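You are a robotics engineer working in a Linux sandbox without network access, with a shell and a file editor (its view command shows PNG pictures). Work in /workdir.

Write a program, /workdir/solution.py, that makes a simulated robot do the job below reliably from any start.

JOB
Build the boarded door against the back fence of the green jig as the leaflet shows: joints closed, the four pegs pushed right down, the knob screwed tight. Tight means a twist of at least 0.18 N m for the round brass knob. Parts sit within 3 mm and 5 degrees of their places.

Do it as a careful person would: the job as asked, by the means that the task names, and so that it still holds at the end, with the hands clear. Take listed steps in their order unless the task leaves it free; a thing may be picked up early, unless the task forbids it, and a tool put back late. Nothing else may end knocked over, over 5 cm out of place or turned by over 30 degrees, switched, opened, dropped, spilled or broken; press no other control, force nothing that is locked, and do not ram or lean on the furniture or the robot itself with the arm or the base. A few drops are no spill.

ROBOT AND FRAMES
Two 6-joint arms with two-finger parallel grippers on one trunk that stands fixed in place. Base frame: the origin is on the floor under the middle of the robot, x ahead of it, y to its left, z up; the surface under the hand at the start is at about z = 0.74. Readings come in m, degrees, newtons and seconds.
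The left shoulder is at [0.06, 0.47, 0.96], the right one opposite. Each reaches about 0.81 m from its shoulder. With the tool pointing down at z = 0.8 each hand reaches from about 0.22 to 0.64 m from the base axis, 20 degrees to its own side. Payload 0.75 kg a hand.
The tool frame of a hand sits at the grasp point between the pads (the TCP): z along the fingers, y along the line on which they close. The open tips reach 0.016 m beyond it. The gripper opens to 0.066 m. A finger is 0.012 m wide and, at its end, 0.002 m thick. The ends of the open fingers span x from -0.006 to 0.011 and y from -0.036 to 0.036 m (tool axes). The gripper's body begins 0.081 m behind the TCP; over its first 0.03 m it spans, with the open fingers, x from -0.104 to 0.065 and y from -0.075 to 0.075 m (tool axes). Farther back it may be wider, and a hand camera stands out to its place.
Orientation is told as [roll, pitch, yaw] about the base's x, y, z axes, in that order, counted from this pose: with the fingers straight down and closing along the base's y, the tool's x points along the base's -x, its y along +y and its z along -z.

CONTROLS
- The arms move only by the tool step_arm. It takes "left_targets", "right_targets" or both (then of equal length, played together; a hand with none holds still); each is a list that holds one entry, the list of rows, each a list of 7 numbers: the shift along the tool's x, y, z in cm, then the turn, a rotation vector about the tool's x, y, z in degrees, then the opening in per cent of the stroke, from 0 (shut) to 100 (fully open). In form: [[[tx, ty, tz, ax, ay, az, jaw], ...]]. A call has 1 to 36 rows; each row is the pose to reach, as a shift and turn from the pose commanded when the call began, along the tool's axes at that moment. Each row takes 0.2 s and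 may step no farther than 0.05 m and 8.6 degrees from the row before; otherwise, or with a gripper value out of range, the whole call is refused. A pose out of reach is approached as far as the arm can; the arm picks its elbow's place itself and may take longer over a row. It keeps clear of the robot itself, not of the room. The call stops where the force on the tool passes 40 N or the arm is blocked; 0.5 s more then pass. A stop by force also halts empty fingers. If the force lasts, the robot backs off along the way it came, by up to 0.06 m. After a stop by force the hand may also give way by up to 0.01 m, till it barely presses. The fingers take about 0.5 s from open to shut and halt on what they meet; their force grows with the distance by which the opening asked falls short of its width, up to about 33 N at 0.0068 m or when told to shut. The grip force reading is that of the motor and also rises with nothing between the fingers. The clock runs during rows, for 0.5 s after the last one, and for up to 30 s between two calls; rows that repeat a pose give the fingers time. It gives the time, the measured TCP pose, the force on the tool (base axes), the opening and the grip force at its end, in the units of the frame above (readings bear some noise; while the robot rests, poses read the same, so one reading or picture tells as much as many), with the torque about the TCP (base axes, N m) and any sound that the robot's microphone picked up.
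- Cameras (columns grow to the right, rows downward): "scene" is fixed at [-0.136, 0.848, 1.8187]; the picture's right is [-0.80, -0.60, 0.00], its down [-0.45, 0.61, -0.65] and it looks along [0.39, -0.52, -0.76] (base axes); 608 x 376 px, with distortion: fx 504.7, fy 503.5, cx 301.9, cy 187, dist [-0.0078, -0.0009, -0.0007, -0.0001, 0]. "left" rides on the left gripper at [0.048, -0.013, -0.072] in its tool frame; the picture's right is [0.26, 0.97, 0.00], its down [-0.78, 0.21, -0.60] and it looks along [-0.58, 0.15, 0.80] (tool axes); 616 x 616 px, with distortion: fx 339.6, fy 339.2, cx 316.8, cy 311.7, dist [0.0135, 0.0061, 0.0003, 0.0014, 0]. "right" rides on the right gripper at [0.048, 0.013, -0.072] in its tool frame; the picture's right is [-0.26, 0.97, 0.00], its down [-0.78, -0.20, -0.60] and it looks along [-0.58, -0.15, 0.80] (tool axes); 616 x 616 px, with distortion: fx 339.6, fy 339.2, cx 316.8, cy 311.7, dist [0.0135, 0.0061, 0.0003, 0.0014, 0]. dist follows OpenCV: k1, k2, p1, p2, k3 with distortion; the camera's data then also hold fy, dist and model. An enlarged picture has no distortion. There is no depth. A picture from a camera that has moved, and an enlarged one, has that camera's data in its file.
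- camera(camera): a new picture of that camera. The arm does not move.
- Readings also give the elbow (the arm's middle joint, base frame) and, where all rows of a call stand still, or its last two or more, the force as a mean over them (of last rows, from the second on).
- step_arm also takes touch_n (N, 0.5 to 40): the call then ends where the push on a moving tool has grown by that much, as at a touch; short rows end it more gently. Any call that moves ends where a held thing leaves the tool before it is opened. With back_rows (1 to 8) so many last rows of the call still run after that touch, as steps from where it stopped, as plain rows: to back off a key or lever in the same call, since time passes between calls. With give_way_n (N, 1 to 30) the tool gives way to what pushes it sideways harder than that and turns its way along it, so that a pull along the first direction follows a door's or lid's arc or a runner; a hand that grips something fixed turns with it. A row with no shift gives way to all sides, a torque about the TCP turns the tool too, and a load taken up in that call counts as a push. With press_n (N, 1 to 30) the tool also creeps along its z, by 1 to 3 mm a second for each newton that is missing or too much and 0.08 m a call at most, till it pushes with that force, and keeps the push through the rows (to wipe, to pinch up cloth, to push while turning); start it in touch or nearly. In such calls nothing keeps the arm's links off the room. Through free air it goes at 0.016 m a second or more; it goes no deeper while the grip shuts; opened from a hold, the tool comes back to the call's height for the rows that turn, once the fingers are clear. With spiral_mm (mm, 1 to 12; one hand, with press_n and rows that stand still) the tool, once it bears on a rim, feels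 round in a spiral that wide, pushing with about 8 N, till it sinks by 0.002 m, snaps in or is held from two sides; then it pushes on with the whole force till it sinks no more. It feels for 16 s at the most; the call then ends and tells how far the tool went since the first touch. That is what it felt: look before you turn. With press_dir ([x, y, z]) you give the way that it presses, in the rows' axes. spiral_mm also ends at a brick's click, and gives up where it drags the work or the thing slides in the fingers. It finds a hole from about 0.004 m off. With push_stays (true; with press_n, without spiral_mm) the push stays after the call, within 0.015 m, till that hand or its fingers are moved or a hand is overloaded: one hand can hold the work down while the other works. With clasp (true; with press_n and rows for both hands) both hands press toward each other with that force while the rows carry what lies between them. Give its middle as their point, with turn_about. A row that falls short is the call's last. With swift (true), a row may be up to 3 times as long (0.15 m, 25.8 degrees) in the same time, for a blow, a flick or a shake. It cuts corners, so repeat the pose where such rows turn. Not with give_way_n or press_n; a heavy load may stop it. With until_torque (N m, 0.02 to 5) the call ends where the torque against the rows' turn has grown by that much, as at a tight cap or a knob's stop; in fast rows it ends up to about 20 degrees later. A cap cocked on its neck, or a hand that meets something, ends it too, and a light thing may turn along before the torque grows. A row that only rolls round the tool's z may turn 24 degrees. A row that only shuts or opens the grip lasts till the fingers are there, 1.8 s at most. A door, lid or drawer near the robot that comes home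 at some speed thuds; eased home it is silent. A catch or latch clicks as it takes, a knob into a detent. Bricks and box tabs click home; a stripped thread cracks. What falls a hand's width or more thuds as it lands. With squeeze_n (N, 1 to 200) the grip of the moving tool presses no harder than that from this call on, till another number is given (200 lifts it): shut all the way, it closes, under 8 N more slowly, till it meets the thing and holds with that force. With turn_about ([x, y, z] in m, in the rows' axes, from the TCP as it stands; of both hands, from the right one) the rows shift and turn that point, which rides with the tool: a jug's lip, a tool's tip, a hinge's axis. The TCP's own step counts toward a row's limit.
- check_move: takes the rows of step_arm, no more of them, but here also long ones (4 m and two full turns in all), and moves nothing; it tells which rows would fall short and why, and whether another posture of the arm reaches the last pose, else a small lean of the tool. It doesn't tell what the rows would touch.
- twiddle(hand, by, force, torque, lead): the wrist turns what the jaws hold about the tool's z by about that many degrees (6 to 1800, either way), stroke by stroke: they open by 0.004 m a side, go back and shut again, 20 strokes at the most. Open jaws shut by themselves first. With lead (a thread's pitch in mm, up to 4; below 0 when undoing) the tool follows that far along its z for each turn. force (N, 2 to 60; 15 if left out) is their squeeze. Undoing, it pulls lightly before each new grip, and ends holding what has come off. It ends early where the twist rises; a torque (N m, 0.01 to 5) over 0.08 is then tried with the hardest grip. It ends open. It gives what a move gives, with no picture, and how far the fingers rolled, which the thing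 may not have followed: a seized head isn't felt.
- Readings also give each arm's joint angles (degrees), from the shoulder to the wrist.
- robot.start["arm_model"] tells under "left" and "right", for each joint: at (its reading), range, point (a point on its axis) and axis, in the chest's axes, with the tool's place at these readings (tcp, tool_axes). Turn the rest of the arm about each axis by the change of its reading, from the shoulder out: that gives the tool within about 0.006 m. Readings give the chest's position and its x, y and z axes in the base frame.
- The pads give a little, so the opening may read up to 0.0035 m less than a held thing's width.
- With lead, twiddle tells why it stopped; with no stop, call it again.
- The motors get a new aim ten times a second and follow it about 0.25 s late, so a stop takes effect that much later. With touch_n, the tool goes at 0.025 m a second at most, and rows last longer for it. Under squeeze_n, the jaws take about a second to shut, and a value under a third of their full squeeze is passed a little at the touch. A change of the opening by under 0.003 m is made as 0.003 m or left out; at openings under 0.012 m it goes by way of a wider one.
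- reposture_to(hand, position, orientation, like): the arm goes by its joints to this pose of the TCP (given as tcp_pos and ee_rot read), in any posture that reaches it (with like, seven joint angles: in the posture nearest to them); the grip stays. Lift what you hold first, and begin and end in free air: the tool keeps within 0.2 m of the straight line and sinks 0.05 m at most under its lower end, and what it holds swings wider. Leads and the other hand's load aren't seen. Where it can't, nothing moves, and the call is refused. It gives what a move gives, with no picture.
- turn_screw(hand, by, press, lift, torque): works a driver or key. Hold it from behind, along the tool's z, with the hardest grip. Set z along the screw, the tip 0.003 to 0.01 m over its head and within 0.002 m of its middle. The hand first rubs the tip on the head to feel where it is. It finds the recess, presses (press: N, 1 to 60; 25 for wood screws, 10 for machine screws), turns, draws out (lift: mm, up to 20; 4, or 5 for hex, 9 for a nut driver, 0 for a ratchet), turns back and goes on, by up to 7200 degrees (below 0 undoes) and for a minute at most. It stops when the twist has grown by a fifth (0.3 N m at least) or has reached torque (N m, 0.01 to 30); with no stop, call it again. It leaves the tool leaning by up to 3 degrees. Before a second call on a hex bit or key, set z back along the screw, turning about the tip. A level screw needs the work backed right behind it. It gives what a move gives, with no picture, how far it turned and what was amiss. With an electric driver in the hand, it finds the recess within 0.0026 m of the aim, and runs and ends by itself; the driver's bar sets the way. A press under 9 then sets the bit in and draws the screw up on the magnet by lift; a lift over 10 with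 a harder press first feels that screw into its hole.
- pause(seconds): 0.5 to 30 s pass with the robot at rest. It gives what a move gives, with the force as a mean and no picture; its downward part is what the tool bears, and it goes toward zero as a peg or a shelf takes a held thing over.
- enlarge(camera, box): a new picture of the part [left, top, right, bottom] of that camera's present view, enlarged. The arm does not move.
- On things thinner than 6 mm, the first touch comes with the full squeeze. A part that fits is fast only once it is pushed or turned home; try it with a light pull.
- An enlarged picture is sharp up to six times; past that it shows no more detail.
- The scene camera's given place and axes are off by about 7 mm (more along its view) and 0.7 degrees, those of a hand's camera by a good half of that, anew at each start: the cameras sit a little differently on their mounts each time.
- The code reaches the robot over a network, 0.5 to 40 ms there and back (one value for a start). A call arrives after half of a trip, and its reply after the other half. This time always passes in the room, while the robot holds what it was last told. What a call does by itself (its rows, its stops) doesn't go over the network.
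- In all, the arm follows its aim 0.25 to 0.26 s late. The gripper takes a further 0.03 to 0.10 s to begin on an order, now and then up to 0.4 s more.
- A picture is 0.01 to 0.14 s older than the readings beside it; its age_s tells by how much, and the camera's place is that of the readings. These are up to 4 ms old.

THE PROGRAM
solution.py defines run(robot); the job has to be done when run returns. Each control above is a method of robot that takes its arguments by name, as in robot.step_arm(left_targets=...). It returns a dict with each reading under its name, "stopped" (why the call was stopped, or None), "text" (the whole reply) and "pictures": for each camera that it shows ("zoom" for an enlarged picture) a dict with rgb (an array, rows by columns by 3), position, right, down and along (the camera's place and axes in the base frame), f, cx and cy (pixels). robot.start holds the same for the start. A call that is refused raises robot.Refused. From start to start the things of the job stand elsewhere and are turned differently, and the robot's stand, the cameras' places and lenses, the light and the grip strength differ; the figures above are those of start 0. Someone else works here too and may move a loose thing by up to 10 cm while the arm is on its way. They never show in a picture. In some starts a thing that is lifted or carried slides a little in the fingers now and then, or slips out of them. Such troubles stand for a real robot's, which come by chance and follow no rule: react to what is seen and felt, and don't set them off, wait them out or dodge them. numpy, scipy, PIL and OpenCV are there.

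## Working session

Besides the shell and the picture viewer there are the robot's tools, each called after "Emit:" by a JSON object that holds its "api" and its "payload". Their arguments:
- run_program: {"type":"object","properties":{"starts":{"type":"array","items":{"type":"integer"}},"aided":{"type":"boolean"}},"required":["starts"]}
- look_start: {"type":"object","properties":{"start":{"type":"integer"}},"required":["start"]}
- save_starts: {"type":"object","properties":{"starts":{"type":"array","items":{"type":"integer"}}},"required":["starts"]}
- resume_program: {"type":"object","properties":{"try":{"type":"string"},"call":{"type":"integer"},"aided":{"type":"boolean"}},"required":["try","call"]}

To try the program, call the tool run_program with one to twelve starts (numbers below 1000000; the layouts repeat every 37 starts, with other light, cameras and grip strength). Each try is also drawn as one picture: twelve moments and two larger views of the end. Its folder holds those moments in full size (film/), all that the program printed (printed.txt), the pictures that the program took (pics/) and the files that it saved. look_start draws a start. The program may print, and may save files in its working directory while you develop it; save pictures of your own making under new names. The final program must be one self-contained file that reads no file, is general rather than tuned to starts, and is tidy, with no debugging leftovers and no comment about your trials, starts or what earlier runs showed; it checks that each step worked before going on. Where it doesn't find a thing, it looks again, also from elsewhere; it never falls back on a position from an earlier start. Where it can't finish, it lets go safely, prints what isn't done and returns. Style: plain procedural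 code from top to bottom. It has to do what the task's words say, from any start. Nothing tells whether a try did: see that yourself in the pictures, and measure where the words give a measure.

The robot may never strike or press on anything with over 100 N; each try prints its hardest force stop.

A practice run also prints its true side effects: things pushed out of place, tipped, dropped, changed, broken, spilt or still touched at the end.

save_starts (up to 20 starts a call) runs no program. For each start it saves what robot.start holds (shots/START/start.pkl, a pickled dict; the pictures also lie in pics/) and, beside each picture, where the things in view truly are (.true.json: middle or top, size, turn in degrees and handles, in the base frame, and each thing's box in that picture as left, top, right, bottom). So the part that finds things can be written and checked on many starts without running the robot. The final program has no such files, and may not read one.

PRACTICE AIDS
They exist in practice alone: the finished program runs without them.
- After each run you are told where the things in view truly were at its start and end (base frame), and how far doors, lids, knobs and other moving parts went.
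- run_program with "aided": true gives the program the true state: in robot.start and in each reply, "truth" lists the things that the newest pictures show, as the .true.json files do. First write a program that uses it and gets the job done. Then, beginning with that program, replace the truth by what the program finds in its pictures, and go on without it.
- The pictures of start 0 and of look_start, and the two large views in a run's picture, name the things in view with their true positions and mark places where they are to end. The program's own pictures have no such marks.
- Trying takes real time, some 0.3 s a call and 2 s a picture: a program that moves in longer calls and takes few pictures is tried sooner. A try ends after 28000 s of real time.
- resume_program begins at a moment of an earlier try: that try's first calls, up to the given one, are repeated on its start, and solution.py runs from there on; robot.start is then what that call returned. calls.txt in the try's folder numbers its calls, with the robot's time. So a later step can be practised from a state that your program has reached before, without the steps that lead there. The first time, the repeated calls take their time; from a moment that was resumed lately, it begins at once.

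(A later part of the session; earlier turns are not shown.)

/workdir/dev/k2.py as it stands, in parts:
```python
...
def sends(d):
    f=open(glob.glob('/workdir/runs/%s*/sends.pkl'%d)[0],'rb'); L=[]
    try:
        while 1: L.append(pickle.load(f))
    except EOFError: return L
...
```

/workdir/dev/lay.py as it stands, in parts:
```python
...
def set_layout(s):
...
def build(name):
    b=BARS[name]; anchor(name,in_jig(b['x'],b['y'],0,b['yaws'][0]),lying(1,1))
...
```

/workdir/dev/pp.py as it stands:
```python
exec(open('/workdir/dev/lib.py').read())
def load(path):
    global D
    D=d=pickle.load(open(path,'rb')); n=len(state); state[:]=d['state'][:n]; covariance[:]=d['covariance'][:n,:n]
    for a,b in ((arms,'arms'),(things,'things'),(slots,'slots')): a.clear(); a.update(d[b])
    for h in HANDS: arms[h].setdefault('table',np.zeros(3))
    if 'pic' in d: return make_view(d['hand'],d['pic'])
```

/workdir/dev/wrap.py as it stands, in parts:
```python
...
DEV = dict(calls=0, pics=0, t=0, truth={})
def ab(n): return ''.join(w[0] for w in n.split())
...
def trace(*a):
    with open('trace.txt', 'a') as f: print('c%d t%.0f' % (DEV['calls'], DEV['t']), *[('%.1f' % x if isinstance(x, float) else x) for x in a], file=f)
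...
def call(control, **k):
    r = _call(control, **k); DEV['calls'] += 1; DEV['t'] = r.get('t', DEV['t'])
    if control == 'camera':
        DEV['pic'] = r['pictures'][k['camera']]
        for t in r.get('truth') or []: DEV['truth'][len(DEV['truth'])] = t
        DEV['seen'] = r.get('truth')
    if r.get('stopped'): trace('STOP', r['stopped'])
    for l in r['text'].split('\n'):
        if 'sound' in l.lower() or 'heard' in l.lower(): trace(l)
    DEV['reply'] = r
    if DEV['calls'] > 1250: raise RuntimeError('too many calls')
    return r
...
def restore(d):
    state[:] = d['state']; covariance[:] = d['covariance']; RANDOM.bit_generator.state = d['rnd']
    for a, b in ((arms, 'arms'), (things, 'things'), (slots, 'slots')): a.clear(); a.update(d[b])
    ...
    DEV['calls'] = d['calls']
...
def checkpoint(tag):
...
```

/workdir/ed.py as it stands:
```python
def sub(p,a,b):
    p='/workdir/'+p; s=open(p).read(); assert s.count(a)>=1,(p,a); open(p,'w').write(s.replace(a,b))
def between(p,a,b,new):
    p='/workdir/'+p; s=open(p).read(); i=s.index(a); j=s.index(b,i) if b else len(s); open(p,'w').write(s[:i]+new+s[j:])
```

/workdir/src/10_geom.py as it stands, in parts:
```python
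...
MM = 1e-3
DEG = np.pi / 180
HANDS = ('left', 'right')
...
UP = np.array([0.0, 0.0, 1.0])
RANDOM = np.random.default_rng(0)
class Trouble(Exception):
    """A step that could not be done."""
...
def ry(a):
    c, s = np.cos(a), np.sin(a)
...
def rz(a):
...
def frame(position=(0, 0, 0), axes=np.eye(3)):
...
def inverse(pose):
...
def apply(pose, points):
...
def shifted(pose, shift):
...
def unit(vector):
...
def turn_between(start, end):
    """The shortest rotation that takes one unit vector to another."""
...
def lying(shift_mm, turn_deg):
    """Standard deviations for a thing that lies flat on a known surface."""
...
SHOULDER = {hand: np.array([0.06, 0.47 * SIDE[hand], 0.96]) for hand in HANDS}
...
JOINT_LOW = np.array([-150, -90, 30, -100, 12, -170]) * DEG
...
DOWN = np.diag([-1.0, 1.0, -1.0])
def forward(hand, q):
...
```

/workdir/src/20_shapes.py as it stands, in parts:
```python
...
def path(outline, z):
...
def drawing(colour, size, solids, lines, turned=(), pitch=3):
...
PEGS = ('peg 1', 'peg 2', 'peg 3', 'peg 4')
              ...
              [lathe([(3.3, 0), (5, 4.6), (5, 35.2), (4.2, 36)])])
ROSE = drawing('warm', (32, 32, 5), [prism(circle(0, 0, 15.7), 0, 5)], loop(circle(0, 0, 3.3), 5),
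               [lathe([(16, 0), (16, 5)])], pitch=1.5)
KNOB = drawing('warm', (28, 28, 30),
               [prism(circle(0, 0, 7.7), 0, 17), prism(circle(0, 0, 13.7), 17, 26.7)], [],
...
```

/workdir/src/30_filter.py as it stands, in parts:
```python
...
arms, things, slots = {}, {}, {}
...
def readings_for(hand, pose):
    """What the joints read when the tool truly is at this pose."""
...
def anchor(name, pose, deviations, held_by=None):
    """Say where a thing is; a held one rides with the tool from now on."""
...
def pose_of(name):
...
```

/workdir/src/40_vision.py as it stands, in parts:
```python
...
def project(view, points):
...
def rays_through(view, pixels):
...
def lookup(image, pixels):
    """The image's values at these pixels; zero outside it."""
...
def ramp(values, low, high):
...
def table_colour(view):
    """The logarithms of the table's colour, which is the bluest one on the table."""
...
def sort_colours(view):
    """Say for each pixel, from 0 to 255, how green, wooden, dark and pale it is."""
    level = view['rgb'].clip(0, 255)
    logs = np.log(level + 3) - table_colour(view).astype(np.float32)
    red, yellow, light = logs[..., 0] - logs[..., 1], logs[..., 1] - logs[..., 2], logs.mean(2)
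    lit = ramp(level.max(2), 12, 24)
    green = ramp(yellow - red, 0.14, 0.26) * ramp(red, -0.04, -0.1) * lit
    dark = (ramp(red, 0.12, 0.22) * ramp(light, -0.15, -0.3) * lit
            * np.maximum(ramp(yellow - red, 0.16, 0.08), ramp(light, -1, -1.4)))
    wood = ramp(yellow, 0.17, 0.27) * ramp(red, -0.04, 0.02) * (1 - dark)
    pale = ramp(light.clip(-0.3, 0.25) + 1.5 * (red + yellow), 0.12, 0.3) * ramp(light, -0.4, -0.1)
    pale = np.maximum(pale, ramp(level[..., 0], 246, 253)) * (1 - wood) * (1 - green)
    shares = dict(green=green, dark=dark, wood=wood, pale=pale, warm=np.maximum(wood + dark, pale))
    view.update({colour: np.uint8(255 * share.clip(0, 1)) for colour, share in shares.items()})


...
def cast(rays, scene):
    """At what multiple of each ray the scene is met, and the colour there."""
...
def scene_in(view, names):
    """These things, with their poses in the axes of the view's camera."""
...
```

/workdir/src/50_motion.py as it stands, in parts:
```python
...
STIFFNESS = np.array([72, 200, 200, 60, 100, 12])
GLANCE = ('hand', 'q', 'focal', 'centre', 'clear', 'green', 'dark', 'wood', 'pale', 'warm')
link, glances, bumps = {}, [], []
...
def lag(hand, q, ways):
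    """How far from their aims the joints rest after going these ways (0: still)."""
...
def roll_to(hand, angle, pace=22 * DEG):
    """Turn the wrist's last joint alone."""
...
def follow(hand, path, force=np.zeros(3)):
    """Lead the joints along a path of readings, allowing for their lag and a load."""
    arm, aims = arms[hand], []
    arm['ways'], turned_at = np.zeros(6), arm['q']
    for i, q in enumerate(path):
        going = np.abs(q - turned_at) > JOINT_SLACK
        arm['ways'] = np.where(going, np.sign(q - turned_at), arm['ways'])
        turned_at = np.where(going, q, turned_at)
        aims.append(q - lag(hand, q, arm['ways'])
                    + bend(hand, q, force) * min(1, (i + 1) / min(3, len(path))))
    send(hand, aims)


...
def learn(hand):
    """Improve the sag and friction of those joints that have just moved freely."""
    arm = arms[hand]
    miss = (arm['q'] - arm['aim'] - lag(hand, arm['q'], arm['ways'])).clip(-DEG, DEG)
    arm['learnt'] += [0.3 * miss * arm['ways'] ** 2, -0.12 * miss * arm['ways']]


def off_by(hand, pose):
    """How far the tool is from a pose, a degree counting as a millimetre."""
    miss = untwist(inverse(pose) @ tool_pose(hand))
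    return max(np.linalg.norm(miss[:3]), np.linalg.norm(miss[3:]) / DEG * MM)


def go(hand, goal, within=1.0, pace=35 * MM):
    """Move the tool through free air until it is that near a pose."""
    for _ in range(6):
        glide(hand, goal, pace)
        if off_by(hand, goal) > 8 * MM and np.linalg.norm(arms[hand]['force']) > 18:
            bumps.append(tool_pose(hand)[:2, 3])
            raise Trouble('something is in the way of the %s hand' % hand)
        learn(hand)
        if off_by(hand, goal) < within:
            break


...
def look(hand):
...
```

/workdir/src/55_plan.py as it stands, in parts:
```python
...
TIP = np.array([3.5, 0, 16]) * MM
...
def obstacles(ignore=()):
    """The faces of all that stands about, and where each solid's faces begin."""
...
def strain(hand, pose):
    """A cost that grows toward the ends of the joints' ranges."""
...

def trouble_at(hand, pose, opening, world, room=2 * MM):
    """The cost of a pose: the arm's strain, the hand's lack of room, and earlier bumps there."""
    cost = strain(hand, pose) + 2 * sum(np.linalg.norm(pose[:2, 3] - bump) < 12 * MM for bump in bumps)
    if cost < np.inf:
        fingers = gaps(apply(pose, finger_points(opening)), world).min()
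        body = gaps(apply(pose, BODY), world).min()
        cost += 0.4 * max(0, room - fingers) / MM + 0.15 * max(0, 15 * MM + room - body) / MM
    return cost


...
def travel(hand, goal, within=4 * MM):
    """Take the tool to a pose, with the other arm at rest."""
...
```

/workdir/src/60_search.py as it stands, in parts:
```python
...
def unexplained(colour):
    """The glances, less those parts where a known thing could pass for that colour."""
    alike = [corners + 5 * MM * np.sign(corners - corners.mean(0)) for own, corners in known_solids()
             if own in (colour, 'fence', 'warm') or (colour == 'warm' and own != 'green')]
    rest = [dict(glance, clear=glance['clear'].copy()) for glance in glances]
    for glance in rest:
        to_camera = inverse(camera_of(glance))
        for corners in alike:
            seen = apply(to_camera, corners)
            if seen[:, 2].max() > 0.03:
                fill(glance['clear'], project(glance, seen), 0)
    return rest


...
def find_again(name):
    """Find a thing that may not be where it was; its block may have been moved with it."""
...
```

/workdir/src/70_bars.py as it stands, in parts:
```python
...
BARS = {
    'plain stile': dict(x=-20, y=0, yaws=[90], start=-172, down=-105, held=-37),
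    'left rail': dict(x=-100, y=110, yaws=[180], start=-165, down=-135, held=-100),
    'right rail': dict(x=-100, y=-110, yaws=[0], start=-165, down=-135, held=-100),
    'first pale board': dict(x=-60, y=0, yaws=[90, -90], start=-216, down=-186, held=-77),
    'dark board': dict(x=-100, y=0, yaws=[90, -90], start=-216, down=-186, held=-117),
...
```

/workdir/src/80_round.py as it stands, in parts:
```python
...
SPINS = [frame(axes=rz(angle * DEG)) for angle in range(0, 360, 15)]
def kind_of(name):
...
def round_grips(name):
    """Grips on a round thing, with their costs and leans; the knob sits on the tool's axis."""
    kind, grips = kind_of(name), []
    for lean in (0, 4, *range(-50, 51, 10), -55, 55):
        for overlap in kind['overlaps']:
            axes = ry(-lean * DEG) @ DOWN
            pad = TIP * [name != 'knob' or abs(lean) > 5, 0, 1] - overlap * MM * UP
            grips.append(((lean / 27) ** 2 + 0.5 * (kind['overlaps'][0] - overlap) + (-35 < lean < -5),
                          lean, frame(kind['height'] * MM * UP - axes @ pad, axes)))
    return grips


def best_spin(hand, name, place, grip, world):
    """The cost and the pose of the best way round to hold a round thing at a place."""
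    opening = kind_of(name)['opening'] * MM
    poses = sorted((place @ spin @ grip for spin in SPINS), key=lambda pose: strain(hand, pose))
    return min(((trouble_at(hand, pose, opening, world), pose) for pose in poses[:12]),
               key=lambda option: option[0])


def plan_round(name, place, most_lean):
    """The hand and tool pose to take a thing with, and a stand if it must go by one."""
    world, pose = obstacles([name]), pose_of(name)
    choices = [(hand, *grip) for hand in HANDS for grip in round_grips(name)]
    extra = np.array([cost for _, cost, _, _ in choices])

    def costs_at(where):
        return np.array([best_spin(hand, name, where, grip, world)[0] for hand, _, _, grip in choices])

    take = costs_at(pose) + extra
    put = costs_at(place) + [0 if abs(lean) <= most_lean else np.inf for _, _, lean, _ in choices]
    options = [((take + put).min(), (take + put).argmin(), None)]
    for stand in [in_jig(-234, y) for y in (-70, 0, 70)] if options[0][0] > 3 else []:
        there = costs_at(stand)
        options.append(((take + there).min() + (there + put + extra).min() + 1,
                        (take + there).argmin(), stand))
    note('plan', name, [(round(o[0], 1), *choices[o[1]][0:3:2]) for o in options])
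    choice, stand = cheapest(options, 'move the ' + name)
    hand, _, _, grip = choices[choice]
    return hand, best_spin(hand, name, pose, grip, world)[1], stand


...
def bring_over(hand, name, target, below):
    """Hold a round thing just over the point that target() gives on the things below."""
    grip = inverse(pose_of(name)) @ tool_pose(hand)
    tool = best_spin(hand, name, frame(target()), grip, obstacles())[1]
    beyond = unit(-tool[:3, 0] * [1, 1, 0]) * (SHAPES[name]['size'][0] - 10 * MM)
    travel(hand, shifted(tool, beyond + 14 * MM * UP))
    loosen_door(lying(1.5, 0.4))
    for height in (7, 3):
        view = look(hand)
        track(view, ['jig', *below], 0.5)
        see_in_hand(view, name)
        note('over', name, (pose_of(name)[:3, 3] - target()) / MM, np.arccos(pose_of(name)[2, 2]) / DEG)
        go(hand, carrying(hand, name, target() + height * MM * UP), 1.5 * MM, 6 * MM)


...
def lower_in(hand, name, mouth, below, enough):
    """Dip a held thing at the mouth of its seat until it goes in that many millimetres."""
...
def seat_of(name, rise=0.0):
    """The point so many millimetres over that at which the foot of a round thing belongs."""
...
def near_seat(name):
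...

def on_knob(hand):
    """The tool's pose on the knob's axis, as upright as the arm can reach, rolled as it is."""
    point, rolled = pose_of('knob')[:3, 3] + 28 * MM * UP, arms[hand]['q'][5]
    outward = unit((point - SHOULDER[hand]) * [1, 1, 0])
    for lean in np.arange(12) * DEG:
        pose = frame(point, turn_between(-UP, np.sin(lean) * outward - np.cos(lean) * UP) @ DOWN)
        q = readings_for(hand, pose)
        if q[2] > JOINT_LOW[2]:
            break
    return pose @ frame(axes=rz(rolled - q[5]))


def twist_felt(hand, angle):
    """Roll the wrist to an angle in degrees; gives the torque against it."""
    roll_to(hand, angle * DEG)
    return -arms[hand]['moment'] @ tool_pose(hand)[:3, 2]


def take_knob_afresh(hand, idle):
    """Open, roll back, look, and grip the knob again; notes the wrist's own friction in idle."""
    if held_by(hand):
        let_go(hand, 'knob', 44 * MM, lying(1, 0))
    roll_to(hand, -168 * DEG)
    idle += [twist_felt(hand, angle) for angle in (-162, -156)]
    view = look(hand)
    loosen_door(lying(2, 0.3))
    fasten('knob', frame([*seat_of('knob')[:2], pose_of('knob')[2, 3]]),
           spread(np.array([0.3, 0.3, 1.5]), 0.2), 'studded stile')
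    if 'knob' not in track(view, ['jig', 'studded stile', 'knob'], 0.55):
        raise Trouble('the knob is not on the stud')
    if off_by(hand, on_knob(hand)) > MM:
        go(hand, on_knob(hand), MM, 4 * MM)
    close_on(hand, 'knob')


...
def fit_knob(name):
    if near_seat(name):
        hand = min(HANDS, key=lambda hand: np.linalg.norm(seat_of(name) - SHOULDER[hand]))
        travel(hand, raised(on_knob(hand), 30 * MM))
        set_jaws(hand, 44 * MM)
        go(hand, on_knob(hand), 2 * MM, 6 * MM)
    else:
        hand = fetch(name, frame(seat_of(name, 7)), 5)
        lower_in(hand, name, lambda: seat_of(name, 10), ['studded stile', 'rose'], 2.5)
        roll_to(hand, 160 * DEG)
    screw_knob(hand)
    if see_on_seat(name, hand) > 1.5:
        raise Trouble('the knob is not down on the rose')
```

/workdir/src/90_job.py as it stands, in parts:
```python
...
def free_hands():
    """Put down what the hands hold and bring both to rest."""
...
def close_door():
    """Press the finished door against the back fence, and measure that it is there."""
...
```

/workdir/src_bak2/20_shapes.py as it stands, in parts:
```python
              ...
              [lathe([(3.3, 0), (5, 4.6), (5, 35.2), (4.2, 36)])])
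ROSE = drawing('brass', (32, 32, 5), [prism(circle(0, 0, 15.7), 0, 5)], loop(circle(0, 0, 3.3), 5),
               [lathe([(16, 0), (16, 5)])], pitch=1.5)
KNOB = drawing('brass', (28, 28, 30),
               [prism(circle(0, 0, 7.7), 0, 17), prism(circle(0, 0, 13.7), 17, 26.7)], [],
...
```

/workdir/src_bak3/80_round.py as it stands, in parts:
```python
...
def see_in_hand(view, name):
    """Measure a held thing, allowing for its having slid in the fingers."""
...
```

```bash
cd /workdir && export OMP_NUM_THREADS=1 && cat > dev/l2.py <<'EOF'
exec(open('/workdir/dev/lib.py').read())
np.set_printoptions(precision=2,suppress=True,linewidth=200)
runs=[]
for d in sorted(glob.glob('/workdir/runs/030_*')+glob.glob('/workdir/runs/028_*')):
    f=open(d+'/sends.pkl','rb'); R=[]
    while True:
        try: R.append(pickle.load(f))
        except EOFError: break
    for h in HANDS:
        r=[x for x in R if x['hand']==h]; out=[]
        arms[h]=dict(learnt=np.zeros((2,6)))
        for i in range(1,len(r)-1):
            if r[i]['ways'] is None: continue
            free=np.abs(r[i+1]['learnt']-r[i]['learnt']).max()>0 and np.abs(r[i+1]['learnt']).max()>0
            if free:
                q=r[i]['q']; J=np.array([forward(h,q+s)[:3,3]-forward(h,q)[:3,3] for s in 1e-6*np.eye(6)]).T/1e-6
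                out.append(dict(q=q,w=r[i]['ways'],m=q-r[i]['aim']-lag(h,q,r[i]['ways']),J=J,dq=q-r[i-1]['q'],old=r[i]['learnt']))
        runs.append(out)
pickle.dump(runs,open('/tmp/runs.pkl','wb'))
EOF
python3 dev/l2.py; cat > dev/l3.py <<'EOF'
import pickle,numpy as np
np.set_printoptions(precision=2,suppress=True,linewidth=200)
runs=pickle.load(open('/tmp/runs.pkl','rb')); DEG=np.pi/180
def ev(name,gs,gf,cond,clip=1):
    E=[]
    for r in runs:
        L=np.zeros((2,6))
        for x in r:
            w=x['w']; m=x['m']-(L[0]-w*L[1]); ok=np.abs(x['m']).max()<3*DEG
            if ok: E.append((np.degrees(x['q'][2]),np.degrees(np.abs(x['dq'][:3]).max()),np.linalg.norm(x['J']@m)*1e3))
            c=cond(x,m); m=m.clip(-clip*DEG,clip*DEG); L+=np.array([gs*m*w**2,-gf*m*w])*c
    E=np.array(E); out=[]
    for lo,hi in ((0,40),(40,48),(48,58),(58,75),(75,180)):
        for a,b in ((0,1.5),(1.5,999)):
            s=E[(E[:,0]>=lo)&(E[:,0]<hi)&(E[:,1]>=a)&(E[:,1]<b),2]; out.append('%.2f'%np.sqrt((s**2).mean())+('(%d)'%len(s) if name=='now' else ''))
    print('%-14s'%name,' '.join(out))
ev('now',.3,.12,lambda x,m:1)
ev('none',0,0,lambda x,m:1)
ok=lambda x,m:np.abs(m).max()<2*DEG
ev('ok',.3,.12,ok)
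for gs,gf in ((.15,.06),(.15,.12),(.2,.2),(.1,.1),(.05,.05)): ev('ok %.2f %.2f'%(gs,gf),gs,gf,ok)
for gs,gf in ((.3,.12),(.2,.15),(.2,.1)): ev('q2 %.2f %.2f'%(gs,gf),gs,gf,lambda x,m:np.clip((x['q'][2]/DEG-30)/30,0,1)*ok(x,m))
for gs,gf in ((.3,.12),(.2,.15)): ev('cl %.2f %.2f'%(gs,gf),gs,gf,lambda x,m:np.clip((x['q'][2]/DEG-30)/30,0,1)*ok(x,m),.3)
EOF
python3 dev/l3.py
```

```text
now            3.30(74) 3.39(80) 2.82(190) 2.68(112) 1.93(239) 2.38(256) 1.61(526) 2.02(960) 2.89(510) 1.98(1849)
none           3.22 2.69 3.06 2.65 2.63 2.47 2.24 2.05 3.86 1.66
ok             2.97 2.95 2.99 2.68 1.93 2.38 1.56 2.00 2.89 1.94
ok 0.15 0.06   3.00 2.67 2.88 2.51 1.98 2.25 1.57 1.90 3.05 1.76
ok 0.15 0.12   3.02 2.78 2.90 2.56 1.98 2.34 1.61 1.99 3.01 1.83
ok 0.20 0.20   3.07 3.00 2.95 2.70 1.98 2.49 1.64 2.11 2.94 1.97
ok 0.10 0.10   3.00 2.66 2.85 2.48 2.03 2.28 1.66 1.96 3.09 1.78
ok 0.05 0.05   2.95 2.47 2.75 2.40 2.11 2.17 1.75 1.90 3.39 1.65
q2 0.30 0.12   3.22 2.95 2.94 2.71 1.98 2.38 1.55 2.03 2.88 1.92
q2 0.20 0.15   3.25 2.91 2.93 2.65 2.03 2.39 1.59 2.05 2.94 1.88
q2 0.20 0.10   3.21 2.85 2.91 2.63 2.02 2.33 1.55 1.99 2.96 1.82
cl 0.30 0.12   3.26 2.93 2.99 2.71 2.04 2.38 1.57 2.04 3.58 1.70
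cl 0.20 0.15   3.27 2.88 2.97 2.66 2.10 2.39 1.62 2.05 3.61 1.70
```

```bash
cd /workdir && export OMP_NUM_THREADS=1 && cat > dev/l4.py <<'EOF'
import pickle,numpy as np
runs=pickle.load(open('/tmp/runs.pkl','rb')); DEG=np.pi/180
def ev(name,gs,gf,tau,slow=0):
    E=[]
    for r in runs:
        L=np.zeros((2,6)); G=np.zeros((2,6)); last=r[0]['q']
        for x in r:
            L*=np.exp(-np.abs(x['q']-last)[:3].max()/DEG/tau); last=x['q']
            w=x['w']; m=x['m']-(L[0]+G[0]-w*(L[1]+G[1])); ok=np.abs(x['m']).max()<3*DEG
            if ok: E.append((np.degrees(x['q'][2]),np.degrees(np.abs(x['dq'][:3]).max()),np.linalg.norm(x['J']@m)*1e3))
            c=np.abs(m).max()<2*DEG; m=m.clip(-DEG,DEG); L+=np.array([gs*m*w**2,-gf*m*w])*c; G+=slow*np.array([m*w**2,-m*w])*c
    E=np.array(E); out=[]
    for lo,hi in ((0,40),(40,48),(48,58),(58,75),(75,180)):
        for a,b in ((0,1.5),(1.5,999)):
            s=E[(E[:,0]>=lo)&(E[:,0]<hi)&(E[:,1]>=a)&(E[:,1]<b),2]; out.append('%.2f/%.2f'%(np.sqrt((s**2).mean()),np.median(s)))
    print('%-14s'%name,' '.join(out))
for a in ((.3,.12,1e9),(.3,.12,30),(.3,.12,10),(.3,.12,4),(.2,.15,10),(.2,.1,10),(.2,.1,10,.02),(.3,.12,5,.02),(.2,.2,5,.02)): ev(str(a),*a)
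EOF
python3 dev/l4.py; python3 - <<'EOF'
import pickle,numpy as np
np.set_printoptions(precision=1,suppress=True,linewidth=200)
runs=pickle.load(open('/tmp/runs.pkl','rb'))
n=0
for k,r in enumerate(runs):
    for x in r:
        e=x['J']@x['m']*1e3
        if np.degrees(x['q'][2])>75 and np.degrees(np.abs(x['dq'][:3]).max())<1.5 and np.linalg.norm(e)>7:
            n+=1
            if n%3==0: print(k,np.degrees(x['q']),np.degrees(x['m']),e)
EOF
```

```text
(0.3, 0.12, 1000000000.0) 2.97/1.73 2.95/2.10 2.99/1.62 2.68/1.61 1.93/1.31 2.38/1.67 1.56/1.18 2.00/1.48 2.89/1.21 1.94/1.35
(0.3, 0.12, 30) 2.79/1.68 2.72/1.98 2.87/1.71 2.54/1.72 1.94/1.28 2.35/1.61 1.68/1.21 1.87/1.39 3.00/1.15 1.62/1.25
(0.3, 0.12, 10) 2.75/1.84 2.67/1.85 2.82/1.56 2.52/1.77 1.98/1.38 2.36/1.66 1.75/1.27 1.91/1.42 3.20/1.20 1.60/1.27
(0.3, 0.12, 4) 2.81/2.00 2.67/1.85 2.83/1.58 2.55/1.75 2.05/1.50 2.39/1.68 1.82/1.33 1.96/1.46 3.23/1.21 1.62/1.29
(0.2, 0.15, 10) 2.77/1.91 2.64/1.83 2.77/1.64 2.54/1.77 2.04/1.41 2.35/1.66 1.79/1.33 1.94/1.44 3.30/1.24 1.61/1.28
(0.2, 0.1, 10) 2.79/1.97 2.65/1.81 2.79/1.69 2.54/1.76 2.06/1.45 2.37/1.67 1.80/1.32 1.94/1.45 3.36/1.23 1.61/1.28
(0.2, 0.1, 10, 0.02) 2.67/1.82 2.41/1.68 2.73/1.56 2.34/1.58 1.88/1.29 2.12/1.45 1.61/1.18 1.81/1.34 3.17/1.13 1.56/1.22
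(0.3, 0.12, 5, 0.02) 2.62/1.80 2.39/1.72 2.72/1.49 2.31/1.58 1.85/1.29 2.11/1.47 1.60/1.19 1.81/1.35 3.01/1.12 1.56/1.22
(0.2, 0.2, 5, 0.02) 2.72/1.86 2.40/1.71 2.71/1.51 2.37/1.60 1.90/1.33 2.13/1.48 1.68/1.22 1.84/1.37 3.07/1.21 1.57/1.24
5 [47.9 40.8 84.2  2.9 53.1 49.5] [ 0.2 -2.2 -0.1  0.3  2.2 -0.5] [-1.7  2.1 19.6]
5 [47.7 40.9 84.1  2.8 53.1 49.7] [-0.1 -2.5 -0.3  0.2  2.1 -0.5] [ 2.1  1.5 22.4]
5 [47.7 41.1 83.7  2.9 52.8 49.7] [ 0.  -2.3 -0.3  0.1  1.6 -0.2] [ 2.   3.2 20.8]
5 [47.8 40.9 84.   2.8 52.9 49.6] [ 0.1 -2.5 -0.1  0.3  1.9 -0.8] [-0.1  2.7 21.6]
5 [47.8 40.9 83.9  2.7 52.8 49.7] [ 0.  -2.3  0.   0.1  1.5 -0.4] [ 0.9  1.7 19.6]
5 [47.8 41.  83.7  2.8 53.3 49.5] [ 0.1 -1.8 -0.2  0.1  1.7 -0.5] [-0.1  1.2 16.2]
```

```bash
cd /workdir && export OMP_NUM_THREADS=1 && cat > dev/b1.py <<'EOF'
exec(open('/workdir/dev/pp.py').read())
import re
S={'knob':[], 'wood':[], 'rose':[], 'dark':[], 'pale':[]}; tiles=[]
for d in sorted(glob.glob('/workdir/runs/030_*')+glob.glob('/workdir/runs/028_*')):
    ns=sorted({int(m.group(1)) for m in re.finditer(r'v(\d+) .*\bk:0\.[89]',open(d+'/trace.txt').read())})
    cnt=0
    for n in ns[::2]:
        try: v=load('%s/look%04d.pkl'%(d,n))
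        except Exception as e: continue
        if 'knob' not in things or things['knob']['held_by']: continue
        logs=np.log(v['rgb'].clip(0,255)+3)-table_colour(v)
        F=np.dstack([logs[...,0]-logs[...,1],logs[...,1]-logs[...,2],logs.mean(2)])
        px=np.dstack(np.mgrid[:616:3,:616:3])[...,::-1].reshape(-1,2).astype(float); px=px[lookup(v['clear'],px)>.9]; rays=rays_through(v,px)
        allv=cast(rays,scene_in(v,things))[0]
        for key,names in (('knob',['knob']),('rose',['rose']),('wood',['plain stile','studded stile','left rail','right rail']),('dark',['dark board']),('pale',['first pale board','last pale board'])):
            t=cast(rays,scene_in(v,[x for x in names if x in things]))[0]; m=np.zeros((616,616),np.uint8); hit=px[(t<=allv+1e-9)&np.isfinite(t)].astype(int); m[hit[:,1],hit[:,0]]=1
            m=cv2.erode(cv2.dilate(m,np.ones((3,3))),np.ones((9,9))); s=F[m>0]
            if len(s)>50: S[key].append(s[RANDOM.integers(len(s),size=200)])
        c=project(v,apply(scene_in(v,['knob'])[0][1],[0,0,.018])).astype(int).clip(60,555)
        if cnt<3: tiles.append(v['rgb'][c[1]-60:c[1]+60,c[0]-60:c[0]+60].clip(0,255).astype(np.uint8)[...,::-1]); cnt+=1
pickle.dump(S,open('/tmp/S.pkl','wb'))
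im=np.full((500,1500,3),255,np.uint8)
for key,col in (('pale',(200,200,200)),('dark',(0,0,0)),('wood',(0,140,255)),('rose',(0,200,0)),('knob',(255,0,0))):
    if not S[key]: continue
    s=np.vstack(S[key]); s=s[RANDOM.integers(len(s),size=5000)]; print(key,len(S[key]),np.percentile(s,[5,25,50,75,95],0).T.round(2).tolist())
    for k,(x,y) in enumerate(((s[:,1]/2,s[:,0]/.8+.1),(s[:,1]/2,(s[:,2]+2)/3),((s[:,1]-2*s[:,0]+.5)/2,(s[:,2]+2)/3))):
        im[(499-y.clip(0,1)*499).astype(int),(k*500+x.clip(0,1)*499).astype(int)]=col
tiles+=[np.zeros_like(tiles[0])]*(-len(tiles)%12); T=np.vstack([np.hstack(tiles[i:i+12]) for i in range(0,len(tiles),12)])
cv2.imwrite('/tmp/s.png',np.vstack([im,np.pad(T,((0,0),(0,60),(0,0)))]))
EOF
python3 dev/b1.py
```

```text
pale 65 [[0.01, 0.06, 0.1, 0.12, 0.15], [0.0, 0.13, 0.17, 0.2, 0.25], [-0.53, 0.2, 0.32, 0.4, 0.49]]
dark 48 [[0.22, 0.27, 0.29, 0.37, 0.42], [0.13, 0.16, 0.19, 0.28, 0.37], [-1.02, -0.6, -0.47, -0.29, -0.08]]
wood 72 [[0.14, 0.24, 0.26, 0.27, 0.31], [0.34, 0.41, 0.46, 0.49, 0.55], [-0.85, -0.21, -0.05, 0.08, 0.21]]
rose 63 [[0.04, 0.24, 0.3, 0.39, 0.46], [0.14, 0.75, 0.87, 1.17, 1.5], [-1.48, -1.14, -0.7, -0.29, 0.27]]
knob 85 [[0.08, 0.22, 0.26, 0.28, 0.35], [0.52, 0.77, 0.84, 0.97, 1.13], [-1.53, -1.19, -0.87, -0.43, 0.12]]
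```

View /tmp/s.png

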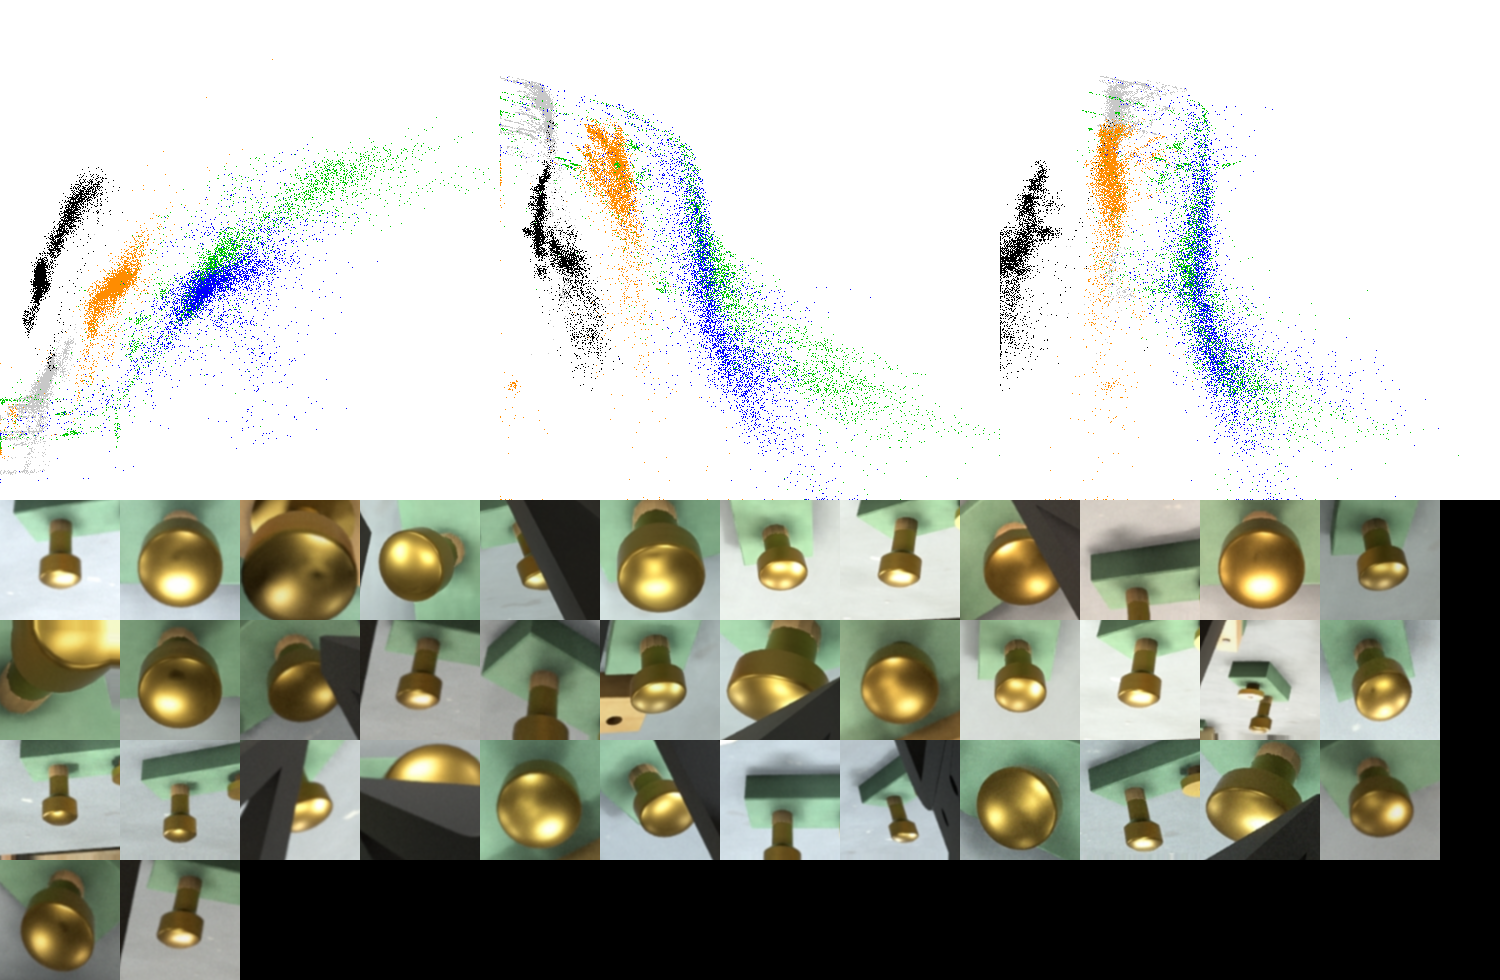

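```bash
cd /workdir && export OMP_NUM_THREADS=1 && cat > /tmp/e.py <<'EOF'
exec(open('/workdir/ed.py').read())
# brass
sub('src/40_vision.py','how green, wooden, dark and pale it is','how green, wooden, dark, pale and brassy it is')
sub('src/40_vision.py',"    shares = dict(green=green, dark=dark, wood=wood, pale=pale, warm=np.maximum(wood + dark, pale))",
"""    brass = ramp(yellow - 2 * red, 0.07, 0.19) * ramp(red, 0, 0.06) * ramp(yellow, 0.25, 0.4) * lit
    brass = np.maximum(brass, pale * cv2.morphologyEx(brass, cv2.MORPH_CLOSE, np.ones((15, 15))))
    shares = dict(green=green, dark=dark, wood=wood, pale=pale, brass=brass, warm=np.maximum(wood + dark, pale))""")
sub('src/20_shapes.py',"ROSE = drawing('warm'","ROSE = drawing('brass'")
sub('src/20_shapes.py',"KNOB = drawing('warm'","KNOB = drawing('brass'")
sub('src/50_motion.py',"'pale', 'warm')","'pale', 'brass', 'warm')")
sub('src/60_search.py',"if own in (colour, 'fence', 'warm') or","if own in (colour, 'fence', 'brass', 'warm') or")
# motion
sub('src/50_motion.py',"""    arm['ways'], turned_at = np.zeros(6), arm['q']
""","""    arm['ways'], turned_at = np.zeros(6), arm['q']
    arm['learnt'] *= np.exp(-np.abs(path[-1] - arm['q'])[:3].max() / (30 * DEG))
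""")
between('src/50_motion.py',"    miss = (arm['q'] - arm['aim']","def off_by","""    miss = arm['q'] - arm['aim'] - lag(hand, arm['q'], arm['ways'])
    if np.abs(miss).max() < 2 * DEG:
        arm['learnt'] += miss.clip(-DEG, DEG) * [0.3 * arm['ways'] ** 2, -0.12 * arm['ways']]


""")
sub('src/50_motion.py','''until it is that near a pose."""
    for _ in range(6):''','''until it is that near a pose, asking less with each try."""
    for count in range(6):''')
sub('src/50_motion.py',"        if off_by(hand, goal) < within:\n","        if off_by(hand, goal) < within * (1 + 0.2 * count):\n")
sub('src/55_plan.py','def trouble_at(','''def in_reach(hand, pose):
    """The pose, leant outward by a few degrees where the arm would be too straight to be steady."""
    outward = unit((pose[:3, 3] - SHOULDER[hand]) * [1, 1, 0])
    for lean in np.arange(14) * DEG:
        leant = frame(pose[:3, 3], turn_between(-UP, np.sin(lean) * outward - np.cos(lean) * UP) @ pose[:3, :3])
        if readings_for(hand, leant)[2] > JOINT_LOW[2] + 13 * DEG * (lean < 6.5 * DEG):
            break
    return leant


def trouble_at(''')
between('src/80_round.py','def on_knob(','def twist_felt','''def on_knob(hand):
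    """The tool's pose on the knob's axis, as upright as the arm can reach, rolled as it is."""
    pose = in_reach(hand, frame(pose_of('knob')[:3, 3] + 28 * MM * UP, DOWN))
    return pose @ frame(axes=rz(arms[hand]['q'][5] - readings_for(hand, pose)[5]))


''')
sub('src/80_round.py',"travel(hand, shifted(tool, beyond + 14 * MM * UP))","travel(hand, in_reach(hand, shifted(tool, beyond + 14 * MM * UP)))")
between('src/80_round.py','    for lean in (0, 4, *range','    return grips','''    for lean in (0, 4, 7, *range(-50, 51, 10), -55, 55):
        for overlap in kind['overlaps']:
            axes = ry(-lean * DEG) @ DOWN
            pad = TIP * [name != 'knob' or abs(lean) > 7, 0, 1] - overlap * MM * UP
            cost = (lean / 27) ** 2 + 0.5 * (kind['overlaps'][0] - overlap) + (-35 < lean < -5) + 0.6 * (lean == 7)
            grips.append((cost, lean, frame(kind['height'] * MM * UP - axes @ pad, axes)))
''')
between('src/80_round.py','def best_spin(','def plan_round','''def best_spin(hand, name, place, grip, world):
    """The cost and the pose of the best way round to hold a round thing at a place; a bent arm is steadier."""
    opening = kind_of(name)['opening'] * MM
    poses = sorted((place @ spin @ grip for spin in SPINS), key=lambda pose: strain(hand, pose))
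    return min(((trouble_at(hand, pose, opening, world)
                 + 4 * np.exp((JOINT_LOW[2] - readings_for(hand, pose)[2]) / (9 * DEG)), pose)
                for pose in poses[:12]), key=lambda option: option[0])


''')
sub('src/80_round.py',"""frame(seat_of(name, 7)), 5)
        lower_in(hand, name, lambda: seat_of(name, 10), ['studded stile', 'rose'], 2.5)
        roll_to(hand, 160 * DEG)
""","""frame(seat_of(name, 7)), 7)
        lower_in(hand, name, lambda: seat_of(name, 10), ['studded stile', 'rose'], 2.5)
        see_in_hand(look(hand), name)
        if not near_seat(name):
            raise Trouble('the knob is beside the stud')
        roll_to(hand, min(160 * DEG, arms[hand]['aim'][5] + 110 * DEG))
""")
sub('src/80_round.py',"""    if off_by(hand, on_knob(hand)) > MM:
        go(hand, on_knob(hand), MM, 4 * MM)""","""    if off_by(hand, on_knob(hand)) > 1.5 * MM:
        go(hand, on_knob(hand), 1.3 * MM, 4 * MM)""")
EOF
python3 /tmp/e.py; cat > dev/h6.py <<'EOF'
exec(open('/workdir/dev/lay.py').read())
OUT=[]
def note(*a): OUT.append(a)
for s in map(int,sys.argv[1:]):
    set_layout(s); line=[]
    for n in BARS: build(n)
    for name in (*PEGS,'rose','knob'):
        if name not in things: continue
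        place=frame(seat_of(name,7))
        for k in range(3):
            hand,tool,stand=plan_round(name,place,7 if name=='knob' else 60)
            o=min(OUT[-1][2]); grip=inverse(pose_of(name))@tool
            c,p=best_spin(hand,name,place if stand is None else stand,grip,obstacles([name]))
            line.append('%s:%s%d c%.1f q%.0f/%.0f%s'%(ab(name),hand[0],o[2],o[0],readings_for(hand,tool)[2]/DEG,readings_for(hand,p)[2]/DEG,'S' if stand is not None else ''))
            if stand is None: break
            anchor(name,stand,lying(1,0))
        anchor(name,frame(seat_of(name)),lying(1,0))
    print(s,' '.join(line))
EOF
python3 dev/h6.py 0 1 2 3 4 6 8 10 11 15 16
```

```text
0 p1:l10 c0.8 q64/60 p2:l10 c3.7 q64/72S p2:r30 c2.2 q81/52 p3:l10 c0.5 q64/93 p4:l20 c1.1 q76/60 r:r-40 c4.1 q50/69 k:r30 c3.7 q51/70S k:l4 c0.2 q86/73
1 p1:l20 c1.5 q81/50 p2:l20 c3.1 q58/76S p2:r20 c0.9 q84/64 p3:l30 c1.7 q65/86 p4:l30 c3.3 q56/77S p4:r4 c0.2 q70/86 r:r10 c0.5 q72/66 k:r4 c0.6 q70/57
2 p1:l20 c0.8 q86/69 p2:l4 c1.8 q82/72S p2:r10 c0.4 q85/66 p3:l4 c0.2 q70/85 p4:l30 c2.6 q82/47 r:r10 c0.4 q72/78 k:r4 c0.3 q73/70
3 p1:l4 c0.2 q86/78 p2:l30 c1.7 q93/63 p3:l30 c1.7 q66/111 p4:l10 c0.5 q67/73 r:r30 c2.1 q83/53 k:r10 c1.7 q75/61S k:l0 c0.1 q85/91
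4 p1:l4 c0.3 q88/69 p2:l30 c2.9 q90/44 p3:l4 c0.2 q75/102 p4:l10 c0.7 q78/56 r:r30 c2.1 q57/71 k:r20 c2.2 q62/83S k:l4 c0.2 q75/84
6 p1:l20 c1.3 q85/54 p2:l4 c1.6 q72/70S p2:r4 c0.3 q74/69 p3:l10 c0.4 q74/79 p4:l10 c1.6 q67/78S p4:r4 c0.2 q74/102 r:r4 c0.2 q74/84 k:r4 c0.2 q79/84
8 p1:l10 c0.4 q83/66 p2:l4 c2.1 q77/80S p2:r20 c0.9 q82/69 p3:l20 c0.8 q76/96 p4:l20 c1.3 q86/52 r:r10 c0.7 q66/61 k:r4 c0.8 q74/51
10 p1:l30 c2.3 q57/61 p2:l10 c4.4 q62/67S p2:r30 c2.7 q75/47 p3:l10 c0.7 q58/81 p4:l30 c3.4 q67/57 r:r20 c1.8 q60/50 k:r20 c4.4 q61/65S k:l7 c2.1 q64/46
11 p1:l0 c0.1 q93/80 p2:l30 c1.7 q98/62 p3:l4 c0.3 q67/111 p4:l10 c0.6 q65/67 r:r20 c0.9 q83/68 k:r7 c2.0 q80/46
15 p1:l20 c0.9 q90/64 p2:l10 c2.9 q78/78S p2:r20 c1.6 q76/50 p3:l4 c0.3 q67/86 p4:l30 c2.1 q69/57 r:r20 c1.1 q64/65 k:r20 c2.5 q70/75S k:l4 c0.6 q72/57
16 p1:l30 c1.9 q75/61 p2:l20 c4.6 q70/79S p2:r30 c2.7 q75/47 p3:l20 c0.9 q64/83 p4:l40 c3.4 q67/57 r:r-40 c3.7 q52/68 k:r30 c5.8 q48/74S k:l7 c2.1 q64/46
```

```bash
cd /workdir && export OMP_NUM_THREADS=1 && cat > /tmp/e.py <<'EOF'
exec(open('/workdir/ed.py').read())
between('src/80_round.py','def best_spin(','def plan_round','''def best_spin(hand, name, place, grip, world):
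    """The cost and the pose of the best way round to hold a round thing at a place."""
    opening = kind_of(name)['opening'] * MM
    poses = sorted((place @ spin @ grip for spin in SPINS), key=lambda pose: strain(hand, pose))
    cost, pose = min(((trouble_at(hand, pose, opening, world), pose) for pose in poses[:12]),
                     key=lambda option: option[0])
    stretched = np.exp((JOINT_LOW[2] - readings_for(hand, pose)[2]) / (9 * DEG))
    return cost + (6 if name == 'knob' else 0.5) * stretched, pose


''')
sub('src/80_round.py',"0.6 * (lean == 7)","2.2 * (lean == 7)")
sub('src/55_plan.py',"13 * DEG * (lean < 6.5 * DEG)","13 * DEG * (lean < 4.5 * DEG)")
EOF
python3 /tmp/e.py; python3 dev/h6.py 0 1 2 3 4 6 8 10 11 15 16; cat dev/x7.py; grep -n "" runs/030_start16/calls.txt | sed -n '795,812p' | cut -c1-140
```

```text
0 p1:l10 c0.6 q64/60 p2:l10 c3.3 q64/72S p2:r30 c1.9 q81/52 p3:l10 c0.4 q64/93 p4:l20 c0.9 q74/60 r:r-40 c3.6 q50/69 k:r30 c3.9 q51/66S k:l4 c0.2 q86/73
1 p1:l20 c1.1 q81/50 p2:l20 c2.9 q58/75S p2:r20 c0.8 q82/64 p3:l20 c1.3 q48/85 p4:l30 c3.0 q56/77S p4:r4 c0.2 q70/86 r:r10 c0.4 q72/66 k:r4 c0.7 q70/57
2 p1:l10 c0.6 q83/52 p2:l4 c1.6 q75/85S p2:r10 c0.5 q65/66 p3:l4 c0.2 q70/85 p4:l30 c2.1 q82/47 r:r4 c0.4 q63/69 k:r4 c0.3 q73/70
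3 p1:l0 c0.2 q83/74 p2:l20 c1.3 q90/46 p3:l30 c1.6 q64/111 p4:l10 c0.4 q67/73 r:r30 c1.9 q76/53 k:r10 c1.8 q75/61S k:l0 c0.1 q85/91
4 p1:l4 c0.2 q87/69 p2:l30 c2.2 q89/44 p3:l4 c0.1 q75/102 p4:l10 c0.5 q78/56 r:r30 c1.9 q57/66 k:r20 c2.3 q62/83S k:l4 c0.2 q75/84
6 p1:l20 c1.0 q85/54 p2:l4 c1.5 q72/70S p2:r4 c0.2 q74/69 p3:l4 c0.3 q65/71 p4:l10 c1.5 q67/78S p4:r4 c0.2 q74/102 r:r4 c0.2 q74/84 k:r4 c0.2 q79/84
8 p1:l10 c0.4 q83/66 p2:l4 c1.8 q77/80S p2:r10 c0.6 q72/52 p3:l20 c0.7 q74/96 p4:l20 c1.0 q86/52 r:r10 c0.5 q66/61 k:r4 c1.1 q74/51
10 p1:l30 c2.0 q57/61 p2:l10 c3.7 q62/67S p2:r30 c2.2 q71/47 p3:l10 c0.5 q58/81 p4:l30 c2.9 q63/39 r:r20 c1.3 q60/50 k:r20 c6.2 q61/65S k:l4 c3.9 q60/38
11 p1:l0 c0.1 q93/80 p2:l20 c1.4 q97/43 p3:l4 c0.2 q67/111 p4:l10 c0.5 q65/67 r:r10 c0.7 q81/51 k:r4 c1.4 q76/79S k:l4 c0.2 q82/91
15 p1:l20 c0.8 q86/64 p2:l4 c2.4 q70/70S p2:r20 c1.2 q75/50 p3:l4 c0.2 q67/86 p4:l30 c1.9 q69/57 r:r20 c1.0 q64/65 k:r20 c2.7 q70/75S k:l4 c0.7 q72/57
16 p1:l20 c1.6 q73/42 p2:l10 c3.8 q54/67S p2:r30 c2.2 q71/47 p3:l20 c0.9 q64/83 p4:l30 c2.9 q61/39 r:r-40 c3.4 q52/68 k:r30 c7.8 q48/70S k:l4 c3.9 q60/38
def close_up(name, side):
    p = in_jig(-160, 90 * side, 16)[:3, 3]
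    v = look_at(p + 25 * MM * np.r_[np.eye(3), -np.eye(3)], 0.13, 88 * DEG)
    for b in built_before(name) + [name]: loosen(b, lying(1, .7))
    track(v, ['jig'] + built_before(name) + [name], 0.5)
    u = project(v, apply(inverse(camera_of(v)), p)).clip(62, 550)
    z = call('enlarge', camera=v['hand'], box=[int(u[0] - 60), int(u[1] - 60), int(u[0] + 60), int(u[1] + 60)])['pictures']['zoom']['rgb']
    cv2.imwrite('zoom%d_%d.png' % (DEV['calls'], side), z[..., ::-1]); report(built_before(name) + [name])
def run(robot):
    resume(robot, '028_start11/cp_right_rail.pkl'); name = 'first pale board'
    hand, yaw = take_bar(name); lay_in_lane(hand, name, yaw, 1.2)
    x = jig_place(name)[0]; glide(hand, in_lane(hand, name, x + 14, 1.2), 5 * MM, AHEAD); print('stroke', jig_place(name))
    v = look(hand); track(v, ['jig'] + built_before(name)); 
    for side in (1, -1):
        u = project(v, apply(inverse(camera_of(v)), in_jig(-160, 90 * side, 16)[:3, 3]))
        if 0 < u.min() and u.max() < 616:
            u = u.clip(62, 550); z = call('enlarge', camera=hand, box=[int(u[0] - 60), int(u[1] - 60), int(u[0] + 60), int(u[1] + 60)])['pictures']['zoom']['rgb']; cv2.imwrite('zoom%d_held.png' % DEV['calls'], z[..., ::-1])
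    glide(hand, tool_pose(hand), MM)
    let_go(hand, name, 47 * MM, lying(1.5, 1)); lay_flat(name, PLATE, lying(2, 1)); go(hand, raised(tool_pose(hand), 35 * MM))
    for side in (1, -1): close_up(name, side)
    print(open('trace.txt').read()[-1200:])
795:795 1527.9 s step_arm
796:796 1528.8 s step_arm
797:797 1529.5 s step_arm
798:798 1529.6 s camera
799:799 1531.9 s pause
800:800 1533.9 s step_arm
801:801 1538.5 s step_arm
802:802 1539.8 s step_arm
803:803 1540.6 s reposture_to
804:804 1542.2 s pause
805:805 1544.1 s step_arm
806:806 1545.9 s step_arm
807:807 1546.7 s reposture_to
808:808 1551.1 s step_arm
809:809 1552.3 s step_arm
810:810 1552.3 s camera
811:811 1558.7 s step_arm
812:812 1558.7 s camera
```

```bash
cd /workdir && cat >> dev/wrap.py <<'EOF'
def resume_look(robot, run, n):
    link['robot'] = robot; w = pickle.load(open('/workdir/runs/%s/cp_survey.pkl' % run, 'rb'))['arms']
    restore(pickle.load(open('/workdir/runs/%s/look%04d.pkl' % (run, n), 'rb')))
    for h in HANDS: arms[h]['window'] = w[h]['window']
    DEV['limit'] = DEV['calls'] + 450
EOF
sed -i "s/if DEV\['calls'\] > 1250/if DEV['calls'] > DEV.get('limit', 1400)/" dev/wrap.py
cat > dev/x8.py <<'EOF'
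def run(robot):
    resume_look(robot, '030_start16', 810)
    del things['knob']; anchor('knob', frame(seat_of('knob', 45)), lying(9, 0))
    try:
        find_again('knob'); print('found', pose_of('knob')[:3, 3] / MM, pose_of('knob')[:3, 2] * 100, DEV['calls'])
        checkpoint('found')
        fit_knob('knob'); close_door(); free_hands(); print('done')
    except Trouble as t: print(t)
EOF
./mk x8
```

```text
(no output)
```

Emit:
{"api": "resume_program", "payload": {"try": "030_start16", "call": 810, "aided": true}}

```text
start 16: the program ran to its end; ended at 1848 s after 104 calls; force stops 0; side effects: none; picture: runs/031_start16/film.png
truly, at the start (base frame, m): plain stile middle [0.56, 0.211, 0.75], turned -2.0 degrees; studded stile middle [0.578, -0.173, 0.758], turned -180.0 degrees; door rail middle [0.513, 0.316, 0.75], turned -86.0 degrees; door rail middle [0.402, -0.356, 0.75], turned -31.0 degrees; pale door board middle [0.438, 0.382, 0.748], turned 1.0 degrees; dark door board middle [0.481, 0.474, 0.748], turned 11.0 degrees; pale door board middle [0.592, -0.393, 0.748], turned -99.0 degrees; walnut peg middle [0.644, 0.442, 0.764], turned -73.0 degrees; walnut peg middle [0.654, 0.409, 0.764], turned -73.0 degrees; walnut peg middle [0.664, 0.376, 0.764], turned -73.0 degrees; walnut peg middle [0.702, 0.35, 0.758], turned 166.0 degrees; brass knob rose middle [0.73, -0.263, 0.768], turned -102.0 degrees; round brass knob middle [0.718, -0.322, 0.781], turned -102.0 degrees; knob block middle [0.724, -0.292, 0.755], turned -102.0 degrees
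truly, at the end (base frame, m): plain stile middle [0.625, 0.025, 0.762], turned -90.0 degrees; studded stile middle [0.463, 0.027, 0.769], turned -90.0 degrees; door rail middle [0.544, 0.135, 0.762], turned -91.0 degrees; door rail middle [0.544, -0.085, 0.762], turned 89.0 degrees; pale door board middle [0.585, 0.025, 0.76], turned 90.0 degrees; dark door board middle [0.546, 0.025, 0.76], turned 90.0 degrees; pale door board middle [0.506, 0.026, 0.76], turned -90.0 degrees; walnut peg middle [0.619, -0.086, 0.77], turned -146.0 degrees; walnut peg middle [0.468, -0.083, 0.77], turned -169.0 degrees; walnut peg middle [0.469, 0.136, 0.77], turned -169.0 degrees; brass knob rose middle [0.463, 0.027, 0.775], turned -97.0 degrees; round brass knob middle [0.52, -0.055, 0.78], turned -46.0 degrees; knob block middle [0.724, -0.293, 0.755], turned -102.0 degrees; leaflet middle [0.862, 0.024, 0.873], turned -97.0 degrees; peg block middle [0.659, 0.395, 0.749], turned -73.0 degrees
the knob cannot be found
```

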